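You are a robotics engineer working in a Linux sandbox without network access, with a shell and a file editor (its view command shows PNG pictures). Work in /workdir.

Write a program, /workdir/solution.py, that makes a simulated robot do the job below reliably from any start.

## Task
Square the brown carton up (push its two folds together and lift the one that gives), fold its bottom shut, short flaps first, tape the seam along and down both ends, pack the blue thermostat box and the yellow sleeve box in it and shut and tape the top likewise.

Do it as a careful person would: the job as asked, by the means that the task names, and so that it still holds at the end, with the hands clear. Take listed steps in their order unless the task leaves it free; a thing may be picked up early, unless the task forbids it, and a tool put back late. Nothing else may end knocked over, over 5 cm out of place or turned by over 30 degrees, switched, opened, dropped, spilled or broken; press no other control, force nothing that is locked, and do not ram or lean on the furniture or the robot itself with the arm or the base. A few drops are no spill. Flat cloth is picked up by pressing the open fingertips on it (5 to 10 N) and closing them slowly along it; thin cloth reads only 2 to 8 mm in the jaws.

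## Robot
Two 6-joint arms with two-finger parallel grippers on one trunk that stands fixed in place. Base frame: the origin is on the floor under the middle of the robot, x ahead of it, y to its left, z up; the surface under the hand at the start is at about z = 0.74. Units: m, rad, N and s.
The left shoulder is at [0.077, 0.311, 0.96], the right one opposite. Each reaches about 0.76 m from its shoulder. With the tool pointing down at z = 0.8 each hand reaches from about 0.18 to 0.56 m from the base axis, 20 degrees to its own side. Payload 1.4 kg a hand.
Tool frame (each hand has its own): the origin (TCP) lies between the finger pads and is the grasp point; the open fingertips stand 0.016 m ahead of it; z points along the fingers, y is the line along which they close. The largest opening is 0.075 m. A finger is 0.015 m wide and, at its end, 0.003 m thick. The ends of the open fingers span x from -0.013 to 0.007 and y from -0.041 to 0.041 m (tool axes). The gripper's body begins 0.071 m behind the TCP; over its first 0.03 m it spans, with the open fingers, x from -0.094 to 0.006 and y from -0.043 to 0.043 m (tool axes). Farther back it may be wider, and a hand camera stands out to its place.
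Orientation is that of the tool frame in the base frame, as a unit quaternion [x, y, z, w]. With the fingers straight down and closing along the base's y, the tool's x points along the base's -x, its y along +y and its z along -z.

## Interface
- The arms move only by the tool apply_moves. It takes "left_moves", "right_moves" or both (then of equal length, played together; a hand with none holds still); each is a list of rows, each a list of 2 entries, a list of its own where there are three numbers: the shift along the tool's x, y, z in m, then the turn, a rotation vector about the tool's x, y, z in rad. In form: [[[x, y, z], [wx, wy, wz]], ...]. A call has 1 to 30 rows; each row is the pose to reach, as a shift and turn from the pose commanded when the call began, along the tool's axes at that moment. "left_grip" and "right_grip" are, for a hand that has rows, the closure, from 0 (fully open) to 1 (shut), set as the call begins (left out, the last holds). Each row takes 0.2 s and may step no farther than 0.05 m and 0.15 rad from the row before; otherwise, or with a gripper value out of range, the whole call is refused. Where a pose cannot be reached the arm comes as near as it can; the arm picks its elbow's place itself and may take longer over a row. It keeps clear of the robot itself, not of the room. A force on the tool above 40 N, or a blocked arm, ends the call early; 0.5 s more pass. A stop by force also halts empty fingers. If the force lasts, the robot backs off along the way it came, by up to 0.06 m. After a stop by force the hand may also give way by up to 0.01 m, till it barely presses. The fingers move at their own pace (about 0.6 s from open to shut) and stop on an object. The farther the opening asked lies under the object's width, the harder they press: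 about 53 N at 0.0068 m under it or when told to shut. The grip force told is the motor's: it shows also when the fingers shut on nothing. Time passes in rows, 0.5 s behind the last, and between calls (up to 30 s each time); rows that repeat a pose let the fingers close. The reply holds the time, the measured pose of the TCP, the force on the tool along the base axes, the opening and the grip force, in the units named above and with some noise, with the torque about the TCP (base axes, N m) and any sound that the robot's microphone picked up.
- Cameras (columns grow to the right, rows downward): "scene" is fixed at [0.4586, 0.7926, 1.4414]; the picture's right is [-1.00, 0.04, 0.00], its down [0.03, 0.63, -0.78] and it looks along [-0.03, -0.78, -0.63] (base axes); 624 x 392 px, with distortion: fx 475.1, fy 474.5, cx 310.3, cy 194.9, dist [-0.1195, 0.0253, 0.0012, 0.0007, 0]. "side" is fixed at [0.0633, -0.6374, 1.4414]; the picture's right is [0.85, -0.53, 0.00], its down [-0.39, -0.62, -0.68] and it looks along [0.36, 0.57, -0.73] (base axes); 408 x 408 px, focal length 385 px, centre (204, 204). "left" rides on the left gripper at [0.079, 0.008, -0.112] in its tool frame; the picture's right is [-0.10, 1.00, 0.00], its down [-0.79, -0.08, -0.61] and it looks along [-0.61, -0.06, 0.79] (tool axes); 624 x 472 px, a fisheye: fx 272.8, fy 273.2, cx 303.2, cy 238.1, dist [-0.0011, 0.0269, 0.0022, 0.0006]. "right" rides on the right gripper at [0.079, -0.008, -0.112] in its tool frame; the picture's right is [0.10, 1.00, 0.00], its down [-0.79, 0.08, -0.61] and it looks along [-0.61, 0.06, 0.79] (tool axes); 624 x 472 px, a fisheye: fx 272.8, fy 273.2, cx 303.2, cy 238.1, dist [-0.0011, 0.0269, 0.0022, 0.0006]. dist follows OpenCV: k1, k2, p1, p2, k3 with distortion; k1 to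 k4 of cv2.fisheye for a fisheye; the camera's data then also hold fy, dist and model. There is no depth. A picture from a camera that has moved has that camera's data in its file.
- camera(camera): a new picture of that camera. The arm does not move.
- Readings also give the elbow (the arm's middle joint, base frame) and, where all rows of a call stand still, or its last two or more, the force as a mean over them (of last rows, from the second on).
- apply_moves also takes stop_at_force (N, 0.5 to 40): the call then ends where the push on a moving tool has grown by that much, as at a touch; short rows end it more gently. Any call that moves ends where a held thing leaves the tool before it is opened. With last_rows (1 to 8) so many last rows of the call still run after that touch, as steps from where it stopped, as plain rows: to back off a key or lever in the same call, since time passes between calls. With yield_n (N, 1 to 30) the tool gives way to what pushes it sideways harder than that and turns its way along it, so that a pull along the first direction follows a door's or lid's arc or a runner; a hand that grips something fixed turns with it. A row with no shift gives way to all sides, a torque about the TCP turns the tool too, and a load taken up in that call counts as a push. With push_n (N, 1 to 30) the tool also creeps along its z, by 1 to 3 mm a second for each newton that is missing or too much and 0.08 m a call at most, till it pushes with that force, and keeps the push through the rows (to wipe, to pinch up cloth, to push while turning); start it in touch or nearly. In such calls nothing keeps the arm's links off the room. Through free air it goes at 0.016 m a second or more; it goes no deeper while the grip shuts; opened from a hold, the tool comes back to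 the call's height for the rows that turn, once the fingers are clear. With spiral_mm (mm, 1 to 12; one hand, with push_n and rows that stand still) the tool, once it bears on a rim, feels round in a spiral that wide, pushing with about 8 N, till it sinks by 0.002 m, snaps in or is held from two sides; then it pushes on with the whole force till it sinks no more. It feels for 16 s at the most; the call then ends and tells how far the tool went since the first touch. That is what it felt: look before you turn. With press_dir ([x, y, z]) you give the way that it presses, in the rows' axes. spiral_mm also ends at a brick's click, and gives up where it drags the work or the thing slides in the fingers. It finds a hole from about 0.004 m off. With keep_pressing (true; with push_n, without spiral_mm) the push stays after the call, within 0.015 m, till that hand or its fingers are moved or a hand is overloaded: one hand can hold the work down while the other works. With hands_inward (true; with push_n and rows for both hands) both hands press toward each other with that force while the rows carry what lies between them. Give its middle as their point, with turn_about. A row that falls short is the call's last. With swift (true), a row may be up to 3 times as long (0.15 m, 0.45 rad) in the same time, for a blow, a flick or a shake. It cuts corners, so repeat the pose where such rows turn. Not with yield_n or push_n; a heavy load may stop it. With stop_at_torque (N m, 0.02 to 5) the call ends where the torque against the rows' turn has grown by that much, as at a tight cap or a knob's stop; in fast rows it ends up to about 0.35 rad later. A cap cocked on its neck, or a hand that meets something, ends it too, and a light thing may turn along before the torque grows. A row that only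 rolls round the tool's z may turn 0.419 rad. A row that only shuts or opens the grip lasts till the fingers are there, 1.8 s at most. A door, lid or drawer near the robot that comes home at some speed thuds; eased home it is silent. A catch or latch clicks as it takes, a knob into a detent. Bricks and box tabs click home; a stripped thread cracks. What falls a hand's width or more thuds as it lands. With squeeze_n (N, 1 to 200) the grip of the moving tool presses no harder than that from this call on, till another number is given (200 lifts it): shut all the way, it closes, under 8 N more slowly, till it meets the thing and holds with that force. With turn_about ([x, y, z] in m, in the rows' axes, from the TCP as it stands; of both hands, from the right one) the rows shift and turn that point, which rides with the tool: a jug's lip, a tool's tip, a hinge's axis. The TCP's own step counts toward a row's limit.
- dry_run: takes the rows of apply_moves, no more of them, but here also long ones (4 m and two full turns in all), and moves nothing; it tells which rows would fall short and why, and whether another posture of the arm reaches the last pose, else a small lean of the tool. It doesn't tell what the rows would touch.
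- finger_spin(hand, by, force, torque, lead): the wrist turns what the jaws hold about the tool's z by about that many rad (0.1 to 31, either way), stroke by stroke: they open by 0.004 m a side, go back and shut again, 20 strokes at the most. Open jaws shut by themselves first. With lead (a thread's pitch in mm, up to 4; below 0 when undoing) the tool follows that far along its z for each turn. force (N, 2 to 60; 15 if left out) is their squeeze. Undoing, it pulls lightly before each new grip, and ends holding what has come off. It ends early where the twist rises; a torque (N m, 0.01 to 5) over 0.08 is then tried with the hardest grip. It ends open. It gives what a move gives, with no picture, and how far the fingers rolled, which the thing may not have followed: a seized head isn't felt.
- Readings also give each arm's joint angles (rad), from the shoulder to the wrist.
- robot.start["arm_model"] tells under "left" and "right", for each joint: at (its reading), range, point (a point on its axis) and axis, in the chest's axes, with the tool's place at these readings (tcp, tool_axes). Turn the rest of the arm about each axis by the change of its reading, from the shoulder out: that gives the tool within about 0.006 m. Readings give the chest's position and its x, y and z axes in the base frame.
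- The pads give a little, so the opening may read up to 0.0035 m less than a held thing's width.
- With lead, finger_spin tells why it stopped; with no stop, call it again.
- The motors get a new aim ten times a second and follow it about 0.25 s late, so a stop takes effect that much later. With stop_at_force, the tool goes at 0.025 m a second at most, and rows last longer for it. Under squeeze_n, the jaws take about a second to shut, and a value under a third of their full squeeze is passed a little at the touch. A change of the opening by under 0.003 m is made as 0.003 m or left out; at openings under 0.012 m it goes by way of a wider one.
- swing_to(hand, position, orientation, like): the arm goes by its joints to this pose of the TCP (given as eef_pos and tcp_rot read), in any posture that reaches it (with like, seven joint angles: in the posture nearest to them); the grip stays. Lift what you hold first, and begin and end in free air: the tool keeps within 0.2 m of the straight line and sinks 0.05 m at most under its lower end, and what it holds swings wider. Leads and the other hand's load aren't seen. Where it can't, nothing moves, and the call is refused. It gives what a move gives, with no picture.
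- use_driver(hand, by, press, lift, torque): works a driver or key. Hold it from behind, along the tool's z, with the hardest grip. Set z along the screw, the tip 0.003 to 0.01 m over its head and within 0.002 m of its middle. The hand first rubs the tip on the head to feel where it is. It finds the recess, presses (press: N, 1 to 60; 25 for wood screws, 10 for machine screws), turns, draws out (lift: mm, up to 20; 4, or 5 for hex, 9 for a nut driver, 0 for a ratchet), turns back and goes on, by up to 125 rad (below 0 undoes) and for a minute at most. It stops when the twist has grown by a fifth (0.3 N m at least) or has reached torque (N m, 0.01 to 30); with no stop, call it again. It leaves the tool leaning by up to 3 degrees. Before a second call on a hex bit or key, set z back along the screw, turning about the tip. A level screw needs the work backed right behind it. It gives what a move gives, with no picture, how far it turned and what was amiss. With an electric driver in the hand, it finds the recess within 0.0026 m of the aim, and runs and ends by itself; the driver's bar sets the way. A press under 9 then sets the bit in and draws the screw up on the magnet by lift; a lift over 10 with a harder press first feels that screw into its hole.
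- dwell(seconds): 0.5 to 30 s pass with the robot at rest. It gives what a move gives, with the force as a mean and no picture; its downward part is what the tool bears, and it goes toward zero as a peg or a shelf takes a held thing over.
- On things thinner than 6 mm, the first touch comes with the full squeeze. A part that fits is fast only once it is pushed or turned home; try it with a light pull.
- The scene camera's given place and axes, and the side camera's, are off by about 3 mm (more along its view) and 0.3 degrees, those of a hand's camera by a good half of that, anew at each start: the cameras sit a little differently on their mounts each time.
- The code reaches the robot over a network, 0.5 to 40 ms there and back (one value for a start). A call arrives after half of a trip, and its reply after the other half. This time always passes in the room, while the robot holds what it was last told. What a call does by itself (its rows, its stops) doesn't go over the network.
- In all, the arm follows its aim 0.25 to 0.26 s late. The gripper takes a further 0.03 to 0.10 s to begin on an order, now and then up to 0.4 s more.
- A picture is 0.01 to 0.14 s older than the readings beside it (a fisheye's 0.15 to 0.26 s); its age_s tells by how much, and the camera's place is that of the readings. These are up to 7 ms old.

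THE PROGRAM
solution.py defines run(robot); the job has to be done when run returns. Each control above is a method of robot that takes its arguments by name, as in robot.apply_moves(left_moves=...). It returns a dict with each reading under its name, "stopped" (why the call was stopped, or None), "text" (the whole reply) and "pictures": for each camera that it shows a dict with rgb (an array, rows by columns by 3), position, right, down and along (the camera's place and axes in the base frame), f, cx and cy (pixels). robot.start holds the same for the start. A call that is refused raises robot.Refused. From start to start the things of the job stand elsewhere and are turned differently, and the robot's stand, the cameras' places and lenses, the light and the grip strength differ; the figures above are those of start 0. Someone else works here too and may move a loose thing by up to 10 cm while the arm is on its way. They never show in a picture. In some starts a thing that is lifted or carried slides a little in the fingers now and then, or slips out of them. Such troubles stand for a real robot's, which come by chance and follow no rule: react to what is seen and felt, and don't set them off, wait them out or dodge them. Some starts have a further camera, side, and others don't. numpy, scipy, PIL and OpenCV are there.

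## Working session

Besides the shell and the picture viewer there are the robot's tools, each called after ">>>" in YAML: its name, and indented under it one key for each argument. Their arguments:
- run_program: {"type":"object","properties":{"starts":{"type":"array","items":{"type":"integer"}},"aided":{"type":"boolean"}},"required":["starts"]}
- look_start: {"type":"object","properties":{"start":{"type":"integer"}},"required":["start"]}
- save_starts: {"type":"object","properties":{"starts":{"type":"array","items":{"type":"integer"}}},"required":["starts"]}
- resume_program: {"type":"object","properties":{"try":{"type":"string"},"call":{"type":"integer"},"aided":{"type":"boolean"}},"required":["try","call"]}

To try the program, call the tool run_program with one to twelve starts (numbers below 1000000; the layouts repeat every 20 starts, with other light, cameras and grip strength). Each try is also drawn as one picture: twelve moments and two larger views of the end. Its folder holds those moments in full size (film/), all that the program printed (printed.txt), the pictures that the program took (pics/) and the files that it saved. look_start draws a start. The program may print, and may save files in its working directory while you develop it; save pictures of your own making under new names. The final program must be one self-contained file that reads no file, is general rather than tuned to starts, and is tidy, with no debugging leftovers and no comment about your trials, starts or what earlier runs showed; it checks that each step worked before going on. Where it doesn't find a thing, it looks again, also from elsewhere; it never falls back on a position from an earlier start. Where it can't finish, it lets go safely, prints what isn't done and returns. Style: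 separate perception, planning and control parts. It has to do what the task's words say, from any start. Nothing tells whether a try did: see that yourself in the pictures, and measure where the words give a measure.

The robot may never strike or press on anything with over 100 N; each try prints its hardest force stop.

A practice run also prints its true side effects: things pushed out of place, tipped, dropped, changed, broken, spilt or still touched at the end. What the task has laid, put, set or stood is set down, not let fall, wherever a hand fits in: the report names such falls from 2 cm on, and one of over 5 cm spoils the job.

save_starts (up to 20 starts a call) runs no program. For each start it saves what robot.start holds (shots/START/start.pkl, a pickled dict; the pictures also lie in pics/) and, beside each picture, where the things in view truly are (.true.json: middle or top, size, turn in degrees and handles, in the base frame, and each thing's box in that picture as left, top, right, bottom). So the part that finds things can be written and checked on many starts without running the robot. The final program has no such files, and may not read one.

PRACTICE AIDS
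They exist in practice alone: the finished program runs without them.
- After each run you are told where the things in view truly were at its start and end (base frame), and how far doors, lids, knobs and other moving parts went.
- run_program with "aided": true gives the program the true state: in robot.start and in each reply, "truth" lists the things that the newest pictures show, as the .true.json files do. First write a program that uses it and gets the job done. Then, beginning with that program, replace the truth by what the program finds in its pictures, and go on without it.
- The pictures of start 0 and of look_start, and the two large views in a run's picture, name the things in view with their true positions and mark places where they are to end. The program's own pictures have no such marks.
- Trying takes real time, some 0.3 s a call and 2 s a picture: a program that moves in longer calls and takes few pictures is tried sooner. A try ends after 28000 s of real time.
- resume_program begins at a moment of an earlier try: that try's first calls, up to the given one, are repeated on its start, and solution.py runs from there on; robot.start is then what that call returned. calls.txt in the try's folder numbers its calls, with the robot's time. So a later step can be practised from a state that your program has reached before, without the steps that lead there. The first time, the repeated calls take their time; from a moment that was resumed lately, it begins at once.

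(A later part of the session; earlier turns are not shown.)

```bash
cd /workdir && cat src/d_plan.py src/e_control.py src/f_cell.py
```

```text
# ---------------------------------------------------------------------------------------------
# Planning
# ---------------------------------------------------------------------------------------------

WANTED_GAP = 0.025


class Room:
    """What one arm has to keep clear of: the table, the robot, blocks and the other arm, which is
    given as its room and its joint angles."""

    def __init__(self, arm, tool_spheres, blocks, other=None):
        self.arm, self.tool_spheres, self.blocks, self.other = arm, tool_spheres, blocks, other

    def gap(self, q, table=TABLE):
        """The least distance to anything, for arrays of joint angles."""
        centres, radii = self.arm.spheres(q, self.tool_spheres)
        gap = centres[..., 2] - table
        for block in self.blocks + [SHELF, MAST]:
            gap = np.minimum(gap, block.distance(centres))
        gap = (gap - radii).min(axis=-1)
        return gap if self.other is None else np.minimum(gap, self.gap_to(q, *self.other))

    def gap_to(self, q, other, other_q):
        """The distance between both arms, as they truly stand or as the robot reckons them."""
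        gaps = []
        for arms in ((self.arm, other.arm), (IDEAL[self.arm.hand], IDEAL[other.arm.hand])):
            a, a_radii = arms[0].spheres(q, self.tool_spheres)
            b, b_radii = arms[1].spheres(other_q, other.tool_spheres)
            squares = ((a ** 2).sum(axis=-1)[..., None] + (b ** 2).sum(axis=-1)[..., None, :]
                       - 2 * a @ np.swapaxes(b, -1, -2))
            apart = np.sqrt(np.maximum(squares, 0)) - a_radii[:, None] - b_radii
            gaps.append(apart.min(axis=(-1, -2)))
        return np.minimum(*gaps)


def ease(rooms, ways):
    """How easily the arms take their poses, stage by stage: the least of all gaps (the fingers may
    touch the table) and joint margins, of which 0.1 rad counts as 0.01 m."""
    q = {hand: np.array([rooms[hand].arm.joints(pose) for pose in way]) for hand, way in ways.items()}
    worst = min(min(0.1 * rooms[hand].arm.margin(q[hand]).min(),
                    rooms[hand].gap(q[hand], TABLE - 0.025).min()) for hand in ways)
    if len(ways) == 2:
        worst = min(worst, rooms["left"].gap_to(q["left"], rooms["right"], q["right"]).min())
    return worst


def choose(options, rate, what, enough=0.02, least=0.0):
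    """The first option that rates high enough, or else the best."""
    best, best_rating = None, least
    for option in options:
        rating = rate(option)
        if rating > best_rating:
            best, best_rating = option, rating
        if rating >= enough:
            break
    if best is None:
        raise Trouble(f"the arms have no room to {what}")
    log("choose", what, best if isinstance(best, tuple) and np.isscalar(best[0]) else "", round(best_rating, 3)) #dev
    return best


def sample_routes(knots, count):
    """Evenly spread joint angles (routes, count, 6) along routes (routes, knots, 6)."""
    legs = np.abs(np.diff(knots, axis=1)).max(axis=-1) + 1e-6
    marks = np.cumsum(legs, axis=1) - legs
    along = np.linspace(0, 1, count)[None] * legs.sum(axis=1)[:, None]
    shares = np.clip((along[:, :, None] - marks[:, None]) / legs[:, None], 0, 1)
    return knots[:, :1] + shares @ np.diff(knots, axis=1)


def find_route(room, start, goal):
    """Joint-space knots from start to goal that keep clear, as short as a random search finds."""
    rng = np.random.default_rng(0)
    ends = [(q, room.gap(q) - 0.003) for q in (start, goal)]

    def slack(knots, count):
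        q = sample_routes(knots, count)
        needed = WANTED_GAP
        for end, gap in ends:
            needed = np.minimum(needed, gap + 0.03 * np.abs(q - end).max(axis=-1))
        return (room.gap(q) - needed).min(axis=1)

    best = np.array([start, goal])
    best_slack = slack(best[None], 60)[0]
    for vias, spread in ((1, 0.2), (1, 0.45), (2, 0.3), (2, 0.55), (3, 0.4), (3, 0.7), (3, 0.15)):
        if best_slack >= 0:
            return best
        middle = sample_routes(best[None], vias + 2)[0]
        knots = middle + spread * rng.normal(size=(200, vias + 2, 6)) * [0.7, 0.7, 0.7, 1, 1, 1]
        knots = np.clip(knots, JOINT_LOW + 0.15, JOINT_HIGH - 0.15)
        knots[:, 0], knots[:, -1] = start, goal
        knots = knots[np.argsort(np.linalg.norm(np.diff(knots, axis=1), axis=-1).sum(axis=1))]
        rough = slack(knots, 14)
        for k in np.argsort(-np.minimum(rough, 0), kind="stable")[:25]:
            fine = slack(knots[k:k + 1], 80)[0]
            if fine > best_slack:
                best, best_slack = knots[k], fine
            if best_slack >= 0:
                break
    if best_slack < -0.012:
        raise Trouble(f"there is no clear way for the {room.arm.hand} arm")
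    return best


def viewpoints(room, mount, target, near=0.2, far=0.42, steepness=35, gap=0.045):
    """Clear postures in which the hand's camera has the target in view, above its fingers.
    Returns their joint angles and the camera's places."""
    low, high = [-1.2, -0.6, 0.7, -1.2, 0.35, -1.85], [1.3, 1.5, 2.4, 1.35, 2.8, 1.85]
    q = np.random.default_rng(0).uniform(low, high, (70000, 6))
    tcp, tool = room.arm.links(q)[3]
    places = tcp + tool @ mount.p
    distance = np.linalg.norm(target - places, axis=1)
    sight = np.einsum("nij,ni->nj", tool @ mount.R, unit(target - places))
    good = ((distance > near) & (distance < far) & (sight[:, 2] > 0.8)
            & (places[:, 2] - target[2] > distance * sin(steepness))
            & (np.abs(sight[:, 0]) < 0.4) & (np.abs(sight[:, 1] + 0.3) < 0.17))
    q, places = q[good], places[good]
    clear = (room.gap(q) > gap) & np.isinf(cast(target, places - target, [SHELF]))
    if not clear.any():
        raise Trouble(f"the {room.arm.hand} hand finds no place to look from")
    return q[clear], places[clear]


def spread_out(postures, start, count):
    """Some postures that differ much from each other, each followed by the nearest."""
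    chosen = [postures[np.argmin(np.linalg.norm(postures - start, axis=1))]]
    while len(chosen) < count:
        apart = np.linalg.norm(postures[:, None] - chosen, axis=-1).min(axis=1)
        chosen.append(postures[np.argmax(apart)])
    tour = [start]
    while chosen:
        tour.append(chosen.pop(np.argmin(np.linalg.norm(chosen - tour[-1], axis=1))))
    return tour[1:]


# ---------------------------------------------------------------------------------------------
# Control
# ---------------------------------------------------------------------------------------------

class Stopped(Trouble):
    """A move ended early."""


class Press(Pose):
    """A pose in which the hand exerts a force at a point."""

    def __init__(self, pose, force, point):
        super().__init__(pose.p, pose.R)
        self.loads = [(np.array(force, float), np.array(point, float))]


class Body:
    """Both arms. Poses that go in and out are true ones; 'aims' are what the robot is told, which
    allow for the arms' errors and for how far their soft joints yield to loads."""

    def __init__(self, robot):
        self.robot, self.arms = robot, dict(IDEAL)
        self._read(robot.start)
        self.aims = dict(self.readings)
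        self.closure = {hand: 1 - self.opening[hand] / OPEN for hand in HANDS}
        self.carried = {hand: [] for hand in HANDS}
        self.adrift, self.heard = set(), ""

    def _read(self, reply):
        self.readings = {hand: Pose(reply[hand + "_eef_pos"],
                                    Rotation.from_quat(reply[hand + "_tcp_rot"]).as_matrix())
                         for hand in HANDS}
        self.q = {hand: np.delete(reply[hand + "_joint angles"], 2) for hand in HANDS}
        self.opening = {hand: reply[hand + "_gripper_width"] for hand in HANDS}

    def pose(self, hand):
        return self.arms[hand].tool(self.q[hand])

    def spheres(self, hand):
        return self.arms[hand].spheres(self.q[hand], hand_spheres(self.opening[hand]))

    def aim(self, hand, pose):
        arm = self.arms[hand]
        q = arm.joints(pose)
        if arm.margin(q) < -0.03:
            log("reach", hand, pose.p, q) #dev
            raise Trouble(f"a pose is out of the {hand} arm's reach")
        loads = getattr(pose, "loads", []) + [(weight * Z, pose @ point)
                                              for weight, point in self.carried[hand]]
        if loads:
            q = q + arm.torques(q, loads) * (1 / MOTOR_STIFFNESS + arm.give)
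        return IDEAL[hand].tool(np.clip(q, JOINT_LOW + 0.005, JOINT_HIGH - 0.005))

    def move(self, step=0.03, turn=7.0, rest=0, grip=None, options=None, **ways):
        """Moves one hand or both, in step with each other, through the poses given under their
        names; each row is at most 'step' and 'turn' long. 'rest' rows let the arms settle."""
        ways = {hand: [self.aim(hand, pose) for pose in way] for hand, way in ways.items()}
        rows, last = {hand: [] for hand in ways}, {hand: self.aims[hand] for hand in ways}
        for k in range(max(map(len, ways.values()))):
            goals = {hand: way[min(k, len(way) - 1)] for hand, way in ways.items()}
            lengths = np.array([last[hand].apart(goals[hand]) for hand in ways]) / [step, turn]
            count = int(lengths.max()) + 1
            for hand in ways:
                rows[hand] += [last[hand].toward(goals[hand], (i + 1) / count) for i in range(count)]
            last = goals
        self._play({hand: rows[hand] + [last[hand]] * rest for hand in ways}, grip, options or {})

    def grip(self, hands, closure, squeeze=200, rows=4):
        """Sets the closure, from 0 (open) to 1 (shut), with the hands held still."""
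        self._play({hand: [self.aims[hand]] * rows for hand in hands}, closure,
                   {"squeeze_n": squeeze})

    def relax(self, hand):
        """Stops a hand from straining against what it holds."""
        self.move(rest=1, **{hand: [self.pose(hand)]})

    def _play(self, rows, closure, options):
        for first in range(0, len(next(iter(rows.values()))), 30):
            order = dict(options)
            for hand, poses in rows.items():
                steps = [self.aims[hand].inv() @ pose for pose in poses[first:first + 30]]
                order[hand + "_moves"] = [[s.p.tolist(), to_rotvec(s.R).tolist()] for s in steps]
                if closure is not None:
                    order[hand + "_grip"] = self.closure[hand] = float(closure)
            try:
                reply = self.robot.apply_moves(**order)
            except self.robot.Refused as refusal:
                raise Trouble(f"a move was refused: {refusal}") from refusal
            self._read(reply)
            self.heard += "".join(line for line in reply["text"].splitlines() if "heard" in line)
            self.aims.update({hand: poses[:first + 30][-1] for hand, poses in rows.items()})
            log_move(self, rows, reply) #dev
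            if reply["stopped"] or "out of reach" in reply["text"]:
                self.aims.update({hand: self.readings[hand] for hand in rows})
                self.adrift.update(rows)
                raise Stopped(f"a move stopped: {reply['stopped'] or 'out of reach'}")

    def follow(self, hand, knots, grip=None, rest=3):
        """Runs through a joint-space route in free air."""
        count = int(np.abs(np.diff(knots, axis=0)).max(axis=1).sum() / 0.1) + 2
        way = [self.arms[hand].tool(q) for q in sample_routes(knots[None], count)[0][1:]]
        self.move(step=0.045, turn=8.3, rest=rest, grip=grip, **{hand: way})
        if hand in self.adrift and not self.carried[hand]:
            self.aims[hand] = self.readings[hand]
            self.adrift.discard(hand)


def camera_pose(data):
    return Pose(data["position"], frame(data["along"], data["right"]))


class Eyes:
    """Takes pictures and knows where their cameras are."""

    def __init__(self, robot, body):
        self.robot, self.body = robot, body
        pictures = robot.start["pictures"]
        self.mounts = {hand: body.readings[hand].inv() @ camera_pose(pictures[hand])
                       for hand in HANDS}
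        self.fixed = [name for name in pictures if name not in HANDS]

    def take(self, *names):
        return [self.develop(name, self.robot.camera(camera=name)["pictures"][name])
                for name in names]

    def develop(self, name, data):
        body = self.body
        spheres = [np.concatenate(part)
                   for part in zip(*[body.spheres(hand) for hand in HANDS if hand != name])]
        if name not in HANDS:
            return Picture(name, data, camera_pose(data), (0.003, 0.3), spheres)
        arm, mount = body.arms[name], self.mounts[name]
        q = IDEAL[name].joints(camera_pose(data) @ mount.inv())
        doubt = (0.005, 3.0) if arm is IDEAL[name] else (0.002, 0.4)
        picture = Picture(name, data, arm.camera(q, mount), doubt, spheres)
        picture.hide_gripper(arm.tool(q), body.opening[name])
        picture.joints, picture.mount = q, mount
        return picture


PLACE = {"x": 0.02, "y": 0.02, "yaw": 8}
RESTS = {hand: Pose([0.27, 0.47 * SIDE[hand], 1.0], rz(35 * SIDE[hand]) @ DOWN) for hand in HANDS}


class Cell:
    """The robot and what it knows of the table: moves that keep clear, looks that keep track."""

    def __init__(self, robot):
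        self.body = Body(robot)
        self.eyes = Eyes(robot, self.body)
        self.things = {}
        self.held = {hand: None for hand in HANDS}
        self.engaged = set()
        self.packed, self.gun_home = [], None
        self.unknown = [Block(Pose([0.55, -0.2, TABLE]), [0.8, 1.4, 0.12])]

    # Moving

    def obstacles(self, *ignored):
        return [block for name, thing in self.things.items() if name not in ignored
                for block in thing.solids()]

    def room(self, hand, ignored=(), opening=None, held=None, alone=False):
        body, held = self.body, held or self.held[hand]
        spheres = [hand_spheres(body.opening[hand] if opening is None else opening)]
        if held:
            spheres += [block.spheres() for block in held.but(origin=Pose()).solids()]
        other = None if alone else (self.room(OTHER[hand], alone=True), body.q[OTHER[hand]])
        return Room(body.arms[hand], np.vstack(spheres), self.unknown + self.obstacles(*ignored), other)

    def rooms(self, *ignored, opening=0.0):
        """For planning: each arm's room without the other arm."""
        return {hand: self.room(hand, ignored, opening, alone=True) for hand in HANDS}

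    def barred(self, hand, q):
        """Whether the other arm is in the way of these joint angles."""
        room = self.room(hand)
        return room.gap_to(q, *room.other) < WANTED_GAP

    def travel(self, hand, goal, grip=None):
        """Takes a hand to a pose, or to joint angles, by a clear way."""
        body = self.body
        q = body.arms[hand].joints(goal) if isinstance(goal, Pose) else goal
        if self.barred(hand, q):
            self.rest(OTHER[hand])
        room = self.room(hand, opening=None if grip is None else OPEN * (1 - grip))
        body.follow(hand, find_route(room, body.q[hand], q), grip)

    def rest(self, *hands):
        for hand in hands:
            if hand not in self.engaged and self.body.pose(hand).apart(RESTS[hand])[0] > 0.02:
                q = self.body.arms[hand].joints(RESTS[hand])
                self.body.follow(hand, find_route(self.room(hand), self.body.q[hand], q))

    def view(self, hand, target, towards=None, **limits):
        """A picture of a point from the hand's camera, from near a place or else from close by."""
        mount = self.eyes.mounts[hand]
        q, places = viewpoints(self.room(hand), mount, np.array(target), **limits)
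        cost = 0.03 * np.linalg.norm(q - self.body.q[hand], axis=1)
        if towards is not None:
            cost += np.linalg.norm(places - towards, axis=1)
        self.travel(hand, q[np.argmin(cost)])
        return self.eyes.take(hand)

    # Looking

    def screen(self, pictures, name):
        """Tells the pictures what may hide the named thing."""
        blocks = self.obstacles(name)
        for hand, held in self.held.items():
            if held:
                blocks += held.but(origin=self.body.pose(hand)).solids()
        for picture in pictures:
            picture.screens = [block.grown(0.006) for block in blocks]

    def measure(self, guesses, doubts, pictures, distance=0.14, turn=40):
        """Fits the best of some guesses at a thing, from where they are or else from wherever they
        are found near there. Returns nothing unless the pictures show it well."""
        self.screen(pictures, guesses[0].name)
        fits = []
        for searched, guess in product((False, True), guesses):
            if not fits or fits[-1].quality < 0.8:
                start = search(guess, pictures, distance, turn)[0] if searched else guess
                fits.append(Fit(start, doubts, pictures))
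        fit = max(fits, key=lambda f: f.match.sum() * f.quality)
        log_fit(fit) #dev
        vague = max(fit.errors["x"], fit.errors["y"], 0.002 * fit.errors["yaw"]) > 0.004
        return None if vague or fit.quality < 0.55 else fit.thing

    def look(self, name, doubts=PLACE, hands=HANDS, others=()):
        """Brings a thing up to date, which may also have become one of the others. If need be,
        the hands go where they see it better."""
        guesses = [self.things[name], *others]
        found = self.measure(guesses, doubts, self.eyes.take("scene", *hands))
        self.things[name] = found or self.seek(guesses, doubts, hands)
        return self.things[name]

    def seek(self, guesses, doubts, hands=HANDS, distance=0.14, turn=40):
        """Looks for a thing from several sides until it is found."""
        middle = np.mean([block.pose.p for block in guesses[0].blocks()], axis=0)
        free = [hand for hand in HANDS if not self.held[hand] and hand not in self.engaged]
        pictures = []
        for round_, azimuth in enumerate((100, 160, 60)):
            for hand in [hand for hand in hands if hand in free] or free:
                place = middle + 0.3 * heading(SIDE[hand] * azimuth, -50)
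                pictures += self.view(hand, middle, place, far=0.5)
            found = self.measure(guesses, doubts, pictures + self.eyes.take(*self.eyes.fixed),
                                 distance * (1 + round_), min(turn * (1 + round_ / 2), 180))
            if found:
                return found
        raise Trouble(f"the {guesses[0].name} is not to be seen")

    def approach(self, name, doubts, stances, grip, hands=None):
        """Takes the hands to the poses that stances(thing) gives, and looks at the thing from
        there, over again until it is where it was expected."""
        for _ in range(4):
            expected = self.things[name]
            goals = stances(expected)
            for hand in sorted(goals, key=lambda h: self.barred(h, self.body.arms[h].joints(goals[h]))):
                self.travel(hand, goals[hand], grip)
            thing = self.look(name, doubts, hands or tuple(goals))
            there = all(self.body.pose(hand).apart(goal)[0] < 0.02 for hand, goal in goals.items())
            if there and thing.moved_from(expected) < 0.02:
                return thing
        raise Trouble(f"the {name} does not stay in its place")
```

```bash
cd /workdir && cat src/g_steps.py src/h_carton.py
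```

```text
# ---------------------------------------------------------------------------------------------
# The job: getting ready
# ---------------------------------------------------------------------------------------------

BOXES = {"yellow sleeve box": "yellow", "blue thermostat box": "blue"}
FLAT = Carton(lying=True, wall=2.0)


def survey(cell):
    """Finds the carton and the leaflet from the fixed cameras, with the arms aside if need be."""
    for attempt in range(3):
        pictures = cell.eyes.take(*cell.eyes.fixed, *HANDS[:2 * attempt])
        carton, scores = search(FLAT, pictures, turn=60)
        if scores.max() > 0.7:
            break
        if attempt == 0:
            cell.rest(*HANDS)
        else:
            cell.travel("right", Pose([0.3, -0.3, 1.05], ry(-25) @ DOWN))
    else:
        raise Trouble("the carton is not to be seen")
    cell.things["carton"] = carton
    find_leaflet(cell, pictures)


def find_leaflet(cell, pictures):
    cell.screen(pictures, "leaflet")
    leaflet, scores = search(Leaflet(), pictures, turn=45)
    if scores.max() > 0.55:
        cell.things["leaflet"] = leaflet
        log("leaflet", leaflet.x, leaflet.y, leaflet.yaw, scores) #dev


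def calibrate(cell):
    """Learns how each arm truly stands, by looking at the flat carton in several postures."""
    body, eyes, doubts = cell.body, cell.eyes, PLACE
    for hand in ("right", "left"):
        cell.rest(OTHER[hand])
        pictures = eyes.take(*eyes.fixed)
        carton = cell.measure([cell.things["carton"]], PLACE, pictures)
        if hand == "right" or (carton and carton.moved_from(cell.things["carton"]) > 0.015):
            cell.things["carton"], doubts = carton or cell.things["carton"], PLACE
        carton = cell.things["carton"]
        postures, _ = viewpoints(cell.room(hand), eyes.mounts[hand], carton.pose.p,
                                 far=0.45 if hand == "left" else 0.36, steepness=32)
        for q in spread_out(postures, body.q[hand], 5):
            cell.travel(hand, q)
            pictures += eyes.take(hand)
            pictures[-1].doubt = (0.0012, 0.2)
        pictures += eyes.take("scene")
        cell.screen(pictures, "carton")
        fit = Calibration(hand, carton, doubts, pictures)
        log_fit(fit); log("cal", hand, fit.arm.offsets / DEG, (fit.arm.base - IDEAL[hand].base) * 1e3, fit.arm.mount_error * [1e3, 1e3, 1e3, 1, 1, 1]) #dev
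        if fit.quality < 0.7 or (fit.match < 0.4 * fit.seen - 5).any():
            raise Trouble("the pictures of the carton do not agree")
        body.arms[hand], cell.things["carton"] = fit.arm, fit.thing
        doubts = {"x": 0.0005, "y": 0.0005, "yaw": 0.15}


def find_things(cell):
    """Finds the boxes and the tape gun. The calibrated cameras look where the fixed ones point."""
    cell.rest("right")
    pictures = cell.view("left", [0.46, 0.05, TABLE], [0.33, 0.15, 1.1], near=0.33, far=0.45)
    pictures += cell.view("right", [0.44, -0.6, TABLE], [0.33, -0.55, 1.05], near=0.3, far=0.42)
    pictures += cell.eyes.take(*cell.eyes.fixed)
    find_leaflet(cell, pictures)
    wanted = [(Box(name=name, colour=colour), 90) for name, colour in BOXES.items()]
    for thing, turn in wanted + [(Gun(), 180)]:
        cell.screen(pictures, thing.name)
        thing = search(thing, pictures, turn=turn)[0]
        hand = "left" if thing.y > -0.2 else "right"
        cell.things[thing.name] = (cell.measure([thing], PLACE, pictures)
                                   or cell.seek([thing], PLACE, (hand,), 0.4, turn))
    cell.unknown = []


# Boxes

BOX_SQUEEZE = 12
IN_HAND = {"x": 0.012, "y": 0.002, "z": 0.008, "yaw": 2, "pitch": 10}
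SLOTS = [(0.335, 0.205, 0), (0.5, 0.205, 0)]
HANDOVERS = list(product((0.42, 0.36), (0.0, -0.04), (0, 30, 60)))


def box_grasps(tilts=(0, -15, 15, -30, 30, -45), shifts=(0, -0.025, 0.025), leans=(0, -15, 15)):
    """Grasps across a box's width, the plainest first, as (turn, tilt, shift, lean)."""
    grasps = product((0, 180), tilts, shifts, leans)
    return sorted(grasps, key=lambda g: abs(g[1]) + 800 * abs(g[2]) + 5 * abs(g[3]))


def box_grasp(turn, tilt, shift, lean):
    """The tool's pose in the box's frame."""
    return Pose(R=rz(turn)) @ Pose([shift, 0, 0.027], rx(lean) @ ry(tilt) @ DOWN)


def pick_box(cell, hand, name, plan):
    """Grasps and lifts a box. plan(box) gives the grasp, which is returned."""
    body, chosen = cell.body, []

    def stances(box):
        chosen.append(plan(box))
        return {hand: (box.base @ box_grasp(*chosen[-1])).backed(0.03).raised(0.04)}

    box, grasp = cell.approach(name, PLACE, stances, grip=0), chosen[-1]
    pose = box.base @ box_grasp(*grasp)
    body.move(step=0.02, rest=2, **{hand: [pose.backed(0.03).raised(0.01), pose]})
    body.grip([hand], 1, BOX_SQUEEZE, rows=7)
    if abs(body.opening[hand] - BOX_SIZE[1]) > 0.008:
        body.grip([hand], 0)
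        body.move(**{hand: [pose.raised(0.08)]})
        raise Trouble(f"the {name} is not between the fingers")
    cell.held[hand] = cell.things.pop(name).but(origin=Pose()).at(box_grasp(*grasp[:3], 0).inv())
    body.carried[hand] = [(2.0, cell.held[hand].base.p)]
    body.move(step=0.015, rest=2, **{hand: [pose.raised(0.07)]})
    return grasp


def feel_and_look(cell, hand, doubts):
    """Checks that the hand still holds its thing, and measures how it sits in the fingers."""
    held, (picture,) = cell.held[hand], cell.eyes.take(hand)
    if cell.body.opening[hand] < 0.012:
        raise Trouble(f"the {held.name} has slipped out of the fingers")
    tool = cell.body.arms[hand].tool(picture.joints)
    picture.doubt = (0.001, 0.15)
    fit = Fit(held.but(origin=tool), doubts, [picture], (40, 24, 12, 6, 4))
    log_fit(fit) #dev
    if fit.quality > 0.5:
        cell.held[hand] = fit.thing.but(origin=Pose())
    return cell.held[hand]


def let_go(cell, hand, closure=0.0):
    """Opens the hand; its thing is then taken to stand where it is."""
    body, held = cell.body, cell.held[hand]
    thing = held.but(origin=Thing.origin).at(body.pose(hand) @ held.base)
    cell.things[held.name] = thing.but(z=0.0, pitch=0.0, roll=0.0)
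    cell.held[hand], body.carried[hand] = None, []
    body.grip([hand], closure)


def put_box(cell, hand, place):
    """Sets the box in the hand down with its base at a pose."""
    body = cell.body
    cell.travel(hand, place.raised(0.06) @ cell.held[hand].base.inv())
    pose = place.raised(0.001) @ feel_and_look(cell, hand, IN_HAND).base.inv()
    body.move(step=0.015, rest=2, **{hand: [pose.raised(0.03), pose]})
    let_go(cell, hand)
    body.move(rest=2, **{hand: [pose.backed(0.03).raised(0.01), pose.backed(0.03).raised(0.05)]})


def plan_box_move(cell, hand, box, spots):
    """A grasp and a place, at one of the spots (x, y, yaw), with which this hand can move it."""
    rooms = cell.rooms(box.name, opening=OPEN)
    spots = sorted(spots, key=lambda spot: abs(spot[0] - box.x) > 0.09)
    places = [on_table(x, y, yaw + turn) for x, y, yaw in spots for turn in (0, 180)]
    others = cell.obstacles(box.name)
    clear = [place for place in places if not any(
        block.distance(box.at(place).solids()[0].spheres()[:, :3]).min() < 0.03 for block in others)]

    def rate(place, grasp):
        pose = place @ box_grasp(*grasp)
        return ease(rooms, {hand: [pose, pose.backed(0.03).raised(0.05)]})

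    def best_place(grasp):
        ratings = [min(rate(place, grasp[:3] + (0,)), 0.015) for place in clear]
        return max(ratings, default=-1), ratings

    def rate_grasp(grasp):
        rating = rate(box.base, grasp)
        return min(rating, best_place(grasp)[0]) if rating > 0 else rating

    grasp = choose(box_grasps(), rate_grasp, f"move the {box.name}", 0.015, 0.004)
    return grasp, clear[np.argmax(best_place(grasp)[1])]


def move_box(cell, hand, name, spots):
    plans = []

    def plan(box):
        plans.append(plan_box_move(cell, hand, box, spots))
        return plans[-1][0]

    pick_box(cell, hand, name, plan)
    put_box(cell, hand, plans[-1][1])
    cell.look(name, hands=(hand,))


def can_move_box(cell, hand, name, spots):
    try:
        return bool(plan_box_move(cell, hand, cell.things[name], spots))
    except Trouble:
        return False


def in_slot(box):
    return abs(wrap(box.yaw, 180)) < 12 and any(np.hypot(box.x - x, box.y - y) < 0.02
                                                for x, y, _ in SLOTS)


def clear_the_table(cell):
    """Lines the boxes up on the left, out of the way. The right hand passes on a far one."""
    for _ in range(6):
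        waiting = sorted((name for name in BOXES if not in_slot(cell.things[name])),
                         key=lambda name: -cell.things[name].y)
        if not waiting:
            return
        ready = [name for name in waiting if can_move_box(cell, "left", name, SLOTS)]
        if ready:
            move_box(cell, "left", ready[0], SLOTS)
        else:
            move_box(cell, "right", waiting[-1], HANDOVERS)
            cell.rest("right")
    raise Trouble("the boxes do not stay where they are put")


# ---------------------------------------------------------------------------------------------
# The job: the carton
# ---------------------------------------------------------------------------------------------

def tip_at(point, R):
    """The tool's pose with its fingertips at a point."""
    return Pose(point - R @ FINGERTIP, R)


def pressing(point, R, force):
    return Press(tip_at(point, R), force, point)


def drawn_back(cell, carton, gap=0.015):
    """The carton, as much nearer to the robot as it needs to be to keep off the leaflet."""
    if "leaflet" not in cell.things:
        return carton
    corners = cell.things["leaflet"].board.inv() @ carton.hull().corners()
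    return carton.but(x=carton.x - max(0, (corners[:, 0].max() + gap) / cos(28)))


def slide_into_place(cell):
    """Drags the flat carton, with a fingertip of each hand, to where it can be worked on."""
    body = cell.body
    goal = max((drawn_back(cell, FLAT.but(x=0.42, y=-0.145, yaw=yaw)) for yaw in (-15, -8, 0)),
               key=lambda carton: carton.x - 0.001 * carton.yaw)

    def stages(carton, hand, style, force=0):
        azimuth, dip, x = style
        spot = [x, 0.13 * SIDE[hand], 0.009]
        R = frame(heading(azimuth, dip), -X)
        return [pressing(carton.base.toward(goal.base, share) @ spot, R, -force * Z)
                for share in np.linspace(0, 1, 5)]

    def styles(carton):
        rooms = cell.rooms("carton")
        left = choose(product((-60, -80), (60, 50, 40), (0, -0.03, 0.03, 0.07)),
                      lambda style: ease(rooms, {"left": stages(carton, "left", style)}),
                      "slide the carton", 0.025)
        right = choose(product((30, 90, 140), (75, 60), (0, 0.03, 0.06)),
                       lambda style: ease(rooms, {"left": stages(carton, "left", left),
                                                  "right": stages(carton, "right", style)}),
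                       "slide the carton", 0.022)
        return {"left": left, "right": right}

    def ways(carton, force):
        return {hand: stages(carton, hand, style, force) for hand, style in styles(carton).items()}

    for _ in range(3):
        if cell.things["carton"].moved_from(goal) < 0.02:
            return
        carton = cell.approach("carton", PLACE, lambda c: {
            hand: way[0].raised(0.05) for hand, way in ways(c, 0).items()}, grip=1)
        light, firm = ways(carton, 0), ways(carton, 7)
        body.move(step=0.012, rest=2, **{hand: [light[hand][0], firm[hand][0]] for hand in HANDS})
        body.move(step=0.012, rest=2, **firm)
        body.move(rest=3, **{hand: [light[hand][-1].raised(0.06)] for hand in HANDS})
        cell.things["carton"] = goal
        cell.look("carton")
    if cell.things["carton"].moved_from(goal) > 0.04:
        raise Trouble("the flat carton does not slide")


OPENED = {**PLACE, "wall": 12}


class Folds:
    """The poses in which the edges of the fingertips bear right on the lying carton's two folds.
    Only there does a squeeze open it. 'lag' is how much higher each hand feels the table."""

    def __init__(self, carton):
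        self.front = carton.base @ Pose(Y * (WIDTH * cos(carton.wall) + LENGTH) / 2)
        self.lag = dict.fromkeys(HANDS, 0.0)

    def edge(self, hand, spot, force):
        R = self.front.R @ frame(heading(-80, 37) if hand == "left" else heading(85, 45), -X)
        tip = self.front.raised(self.lag[hand]) @ spot - 0.003 * R[:, 1] * np.sign(R[2, 1])
        return pressing(tip, R, self.front.R @ force)

    @staticmethod
    def chord(wall):
        return np.array([0, -LENGTH - WIDTH * cos(wall), CARD + WIDTH * sin(wall)])

    def left(self, push=0.0, out=0.0, down=0.0):
        return self.edge("left", [0, out, 0.0048], [0, -push, -down])

    def right(self, wall, push=0.0, out=0.0):
        chord = self.chord(wall)
        return self.edge("right", chord - out * Y, -push * unit(chord))

    def squeezing(self, walls, push):
        return {"left": [self.left(0.8 * push, down=3)], "right": [self.right(w, push) for w in walls]}

    def outside(self, wall, pose):
        """How far a pose of the right hand is outside the fold of a carton that is open so far."""
        return (pose.p - self.right(wall).p) @ self.front.R @ unit(self.chord(wall))


def set_tips_to_folds(cell):
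    """Feels for the table beside the folds, and closes in on them."""
    body = cell.body
    doubts = PLACE if cell.things["carton"].wall < 5 else OPENED
    carton = cell.approach("carton", doubts, lambda c: {
        "left": Folds(c).left(out=0.025).raised(0.04),
        "right": Folds(c).right(c.wall, out=0.025).raised(0.035)}, grip=1)
    folds, wall = Folds(carton), carton.wall
    touches = {"left": folds.left(out=0.018, down=2),
               "right": folds.edge("right", folds.chord(wall) * Y + [0, -0.018, 0.0042], -2 * Z)}
    body.move(step=0.012, rest=3, **{hand: [p, p.raised(-0.005)] for hand, p in touches.items()})
    folds.lag = {hand: body.pose(hand).p[2] - pose.p[2] for hand, pose in touches.items()}
    log('lag', folds.lag) #dev
    body.move(step=0.005, rest=2, left=[folds.left(0, 0.01, 1), folds.left(0, 0.002, 2)],
              right=[folds.right(wall, out=0.018), folds.right(wall, out=0.008)])
    body.move(step=0.005, rest=2, **folds.squeezing([wall], 6))
    return carton, folds


def square_up(cell):
    """Pushes the two folds together and lifts the right one. The walls are bent well past square,
    since they spring back."""
    body = cell.body
    flat, folds = set_tips_to_folds(cell)
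    half, rest = max(flat.wall, 40), flat.wall
    body.move(step=0.008, rest=2, **folds.squeezing(np.linspace(flat.wall, half, 6), 8))
    for push in (12, 16, 20, 24):
        if folds.outside(half, body.pose("right")) > 0.008:
            body.move(step=0.004, rest=3, **folds.squeezing([half], push))
    tell('half'); log(folds.outside(half, body.pose("right"))) #dev
    opened = cell.measure([flat.sheared(half, "near")], OPENED, cell.eyes.take("scene", *HANDS), 0.01, 5)
    if opened and opened.wall > 25:
        body.move(step=0.015, **folds.squeezing(np.linspace(half, 112, 12), 3))
        body.move(step=0.005, rest=3, **folds.squeezing([116, 120, 125], 3))
        tell('far') #dev
        half, rest = 120, 62.0
    body.move(step=0.02, **folds.squeezing(np.linspace(half, rest - 2, 12), 1))
    body.move(rest=2, left=[folds.left(out=0.05).raised(0.02), folds.left(out=0.1).raised(0.08)],
              right=[folds.right(rest, out=0.04), folds.right(rest, out=0.06).raised(0.05)])
    cell.things["carton"] = flat.sheared(max(rest, 10.0), "near")
    if cell.look("carton", OPENED).wall < 45:
        raise Trouble("the carton has not opened")


def tipping(carton, goal, grasp):
    """The right hand's poses, on the upper flap, that stand the lying carton up as the goal."""
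    first_bend, skew, along, side = grasp
    below = FLAP if carton.under < 45 else CARD / 2
    edge = np.array([-WIDTH * sin(carton.wall) / 2 - CARD, 0, -HEIGHT / 2 - below])
    hinge = carton.pose.inv() @ carton.hinge("far")
    hand = Pose([0, along, 0.06], rx(skew) @ frame(-Z, side * Y))
    poses = []
    for angle, bend in ((0, first_bend), (20, first_bend - 17), (45, 0), (60, 0), (75, -3), (90, -5)):
        share = min(angle / 60, 1)
        R = rz(carton.yaw + share * (goal.yaw - carton.yaw)) @ ry(angle - 90)
        foot = (1 - share) * (carton.pose @ edge) + share * (goal.pose @ edge)
        poses.append(Pose(foot - R @ edge, R) @ hinge @ Pose(R=ry(bend)) @ hand)
    return poses


def stand_up(cell, places):
    """Takes the lying carton by its upper flap and stands it on its far end, so that it will be at
    one of the places (x, y, yaw) once it is square. The hand holds on."""
    body, plans = cell.body, []

    def ways(carton, place, grasp):
        goal = carton.but(lying=False, wall=90.0, x=place[0], y=place[1], yaw=place[2])
        goal = goal.sheared(carton.wall, "far")
        poses = tipping(carton, goal, grasp)
        low = poses[0].raised(0.012 - 0.06 * sin(grasp[0]))
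        return goal, [low.shifted(-0.04 * carton.base.R[:, 0]), low] + poses

    def rate(carton, place, grasp):
        way = ways(carton, place, grasp)[1]
        return min(ease(cell.rooms("carton", opening=OPEN), {"right": way[:3]}),
                   ease(cell.rooms("carton"), {"right": way[3:]}))

    def stances(carton):
        options = product(places, product((32, 45, 55), (30, 15, 0, 45), (0.035, 0), (-1, 1)))
        plans.append(choose(options, lambda o: rate(carton, *o), "stand the carton up", 0.022))
        log("tip plan", plans[-1]) #dev
        return {"right": ways(carton, *plans[-1])[1][0]}

    doubts = OPENED if cell.things["carton"].under < 45 else PLACE
    goal, way = ways(cell.approach("carton", doubts, stances, grip=0), *plans[-1])
    body.move(step=0.01, right=way[:3])
    if not pinch_card(cell, "right"):
        raise Trouble("the upper flap is not between the fingers")
    body.move(step=0.012, turn=2.5, right=way[3:], rest=3)
    body.relax("right")
    cell.things["carton"] = goal


def pinch_card(cell, hand):
    """Shuts a hand on a flap. Returns whether it has it."""
    cell.body.grip([hand], 1, rows=6)
    cell.engaged.add(hand)
    return 0.0012 < cell.body.opening[hand] < 0.012


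def release_card(cell, hand):
    """Opens a hand on a flap and draws it off along its fingers."""
    body = cell.body
    pose = body.pose(hand)
    body.move(grip=0.6, rest=3, **{hand: [pose]})
    body.move(step=0.012, rest=2, **{hand: [pose.backed(0.06)]})
    cell.engaged.discard(hand)


STANDING = {**PLACE, "wall": 10, "sway": 3, "near": 8, "left": 8, "far": 8, "right": 8}


def true_up(cell):
    """While the right hand holds the far flap, the left fingertip pushes the near wall along until
    the carton stays square."""
    body = cell.body

    def push(carton, wall, style, out=0.0):
        point = carton.sheared(wall, "far").walls()["left"][1] @ [0.005 + out, 0.05, 0.03]
        return tip_at(point, carton.base.R @ frame(heading(*style), -X))

    def way(carton, goal, style):
        return [push(carton, carton.wall, style, 0.035)] + [
            push(carton, wall, style) for wall in np.linspace(carton.wall, goal, 6)]

    def style(carton):
        held = [body.pose("right")] * 7
        return choose(product((-80, -65, -50), (35, 25, 45)), lambda s: ease(
            cell.rooms("carton"), {"left": way(carton, 115, s), "right": held}), "square the carton")

    carton = cell.approach("carton", STANDING, lambda c: {"left": way(c, 90, style(c))[0]}, 1, HANDS)
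    chosen, goal = style(carton), 96.0
    for _ in range(5):
        if carton.wall > 87:
            return
        poses = way(carton, goal, chosen)
        body.move(step=0.01, left=poses, rest=3)
        tell(f'pushed {goal:.0f}') #dev
        body.move(step=0.012, left=[push(carton, wall, chosen) for wall in np.linspace(goal, 75, 3)]
                  + [push(carton, 75, chosen, 0.03)], rest=2)
        cell.things["carton"] = carton.sheared(max(carton.wall, 80), "far")
        carton = cell.look("carton", STANDING)
        goal = min(goal + 4 + 1.5 * (90 - carton.wall), 133)
    if carton.wall < 78:
        raise Trouble("the carton does not stay square")


def stand_bottom_up(cell):
    stand_up(cell, [(0.345, -0.08, 9), (0.345, -0.1, 6)])
    tell('stood') #dev
    true_up(cell)
    release_card(cell, "right")
    tell('free') #dev


def turn_over(cell):
    """Takes the carton, which stands on its top flaps, between two fingertips. They hold its end
    walls near one side, so that it swings round as it is lifted, and lay it down."""
    body = cell.body
    lying = drawn_back(cell, Carton(lying=True, under=90.0, x=0.42, y=-0.06))
    first = Carton(x=lying.x - 0.03, y=lying.y)

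    def squeeze(hand, middle, yaw, pitch, force=0.0, out=0.0):
        outward = rz(yaw) @ Y * SIDE[hand]
        R = rz(yaw) @ ry(-pitch) @ frame([0, -SIDE[hand], -1], -X)
        return pressing(middle + outward * (LENGTH / 2 + 0.004 + out), R, -force * outward)

    def middle(carton):
        return carton.pose @ [-0.045, 0, -0.009]

    def drag(carton, hand, pitch):
        near = [squeeze(hand, middle(carton), carton.yaw, pitch, 0, out) for out in (0.035, 0.005)]
        return near + [squeeze(hand, middle(carton) + share * (middle(first) - middle(carton)),
                               (1 - share) * carton.yaw, pitch + share * (35 - pitch), 7)
                       for share in np.linspace(0, 1, 5)]

    def pitch(carton, hand):
        return choose((35, 20, 5, 50), lambda p: ease(cell.rooms("carton"), {hand: drag(carton, hand, p)}),
                      "turn the carton over")

    carton = cell.approach("carton", SHUT, lambda c: {
        hand: drag(c, hand, pitch(c, hand))[0] for hand in HANDS}, grip=1)
    ways = {hand: drag(carton, hand, pitch(carton, hand)) for hand in HANDS}
    body.move(step=0.006, rest=2, **{hand: way[:3] for hand, way in ways.items()})
    body.move(step=0.012, turn=3, **{hand: way[3:] for hand, way in ways.items()})
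    tell('dragged') #dev
    laid = lying.pose @ [0.045, 0, 0.009]
    top = np.array([laid[0], laid[1], TABLE + 0.182])
    swing = (((middle(first) + top) / 2, 25), (top, 10), (laid, 0))
    body.move(step=0.008, rest=2, **{hand: [squeeze(hand, at, 0, p, 8) for at, p in swing[:2]] for hand in HANDS}); tell('top') #dev
    body.move(step=0.008, rest=2, **{hand: [squeeze(hand, at, 0, p, 8) for at, p in swing[2:]] for hand in HANDS})
    body.move(step=0.015, rest=2, **{hand: [squeeze(hand, laid, 0, 0, 0, 0.04),
                                            squeeze(hand, laid + 0.08 * Z, 0, 15, 0, 0.08)]
                                     for hand in HANDS})
    cell.things["carton"] = lying
    if not cell.look("carton", PLACE, others=[carton.at(first.base)]).lying:
        raise Trouble("the carton has not swung round")


def stand_upright(cell):
    stand_up(cell, [(0.35, -0.04, 15), (0.35, -0.05, 12)])
    release_card(cell, "right")
    cell.look("carton", UPRIGHT, ("right",))


SHUT = {**PLACE, "sway": 3}
UPRIGHT = {**PLACE, "near": 8, "left": 8, "far": 8, "right": 8}


def free_measures(carton):
    """What may have changed about a standing carton."""
    return STANDING if carton.under < 45 else UPRIGHT
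```

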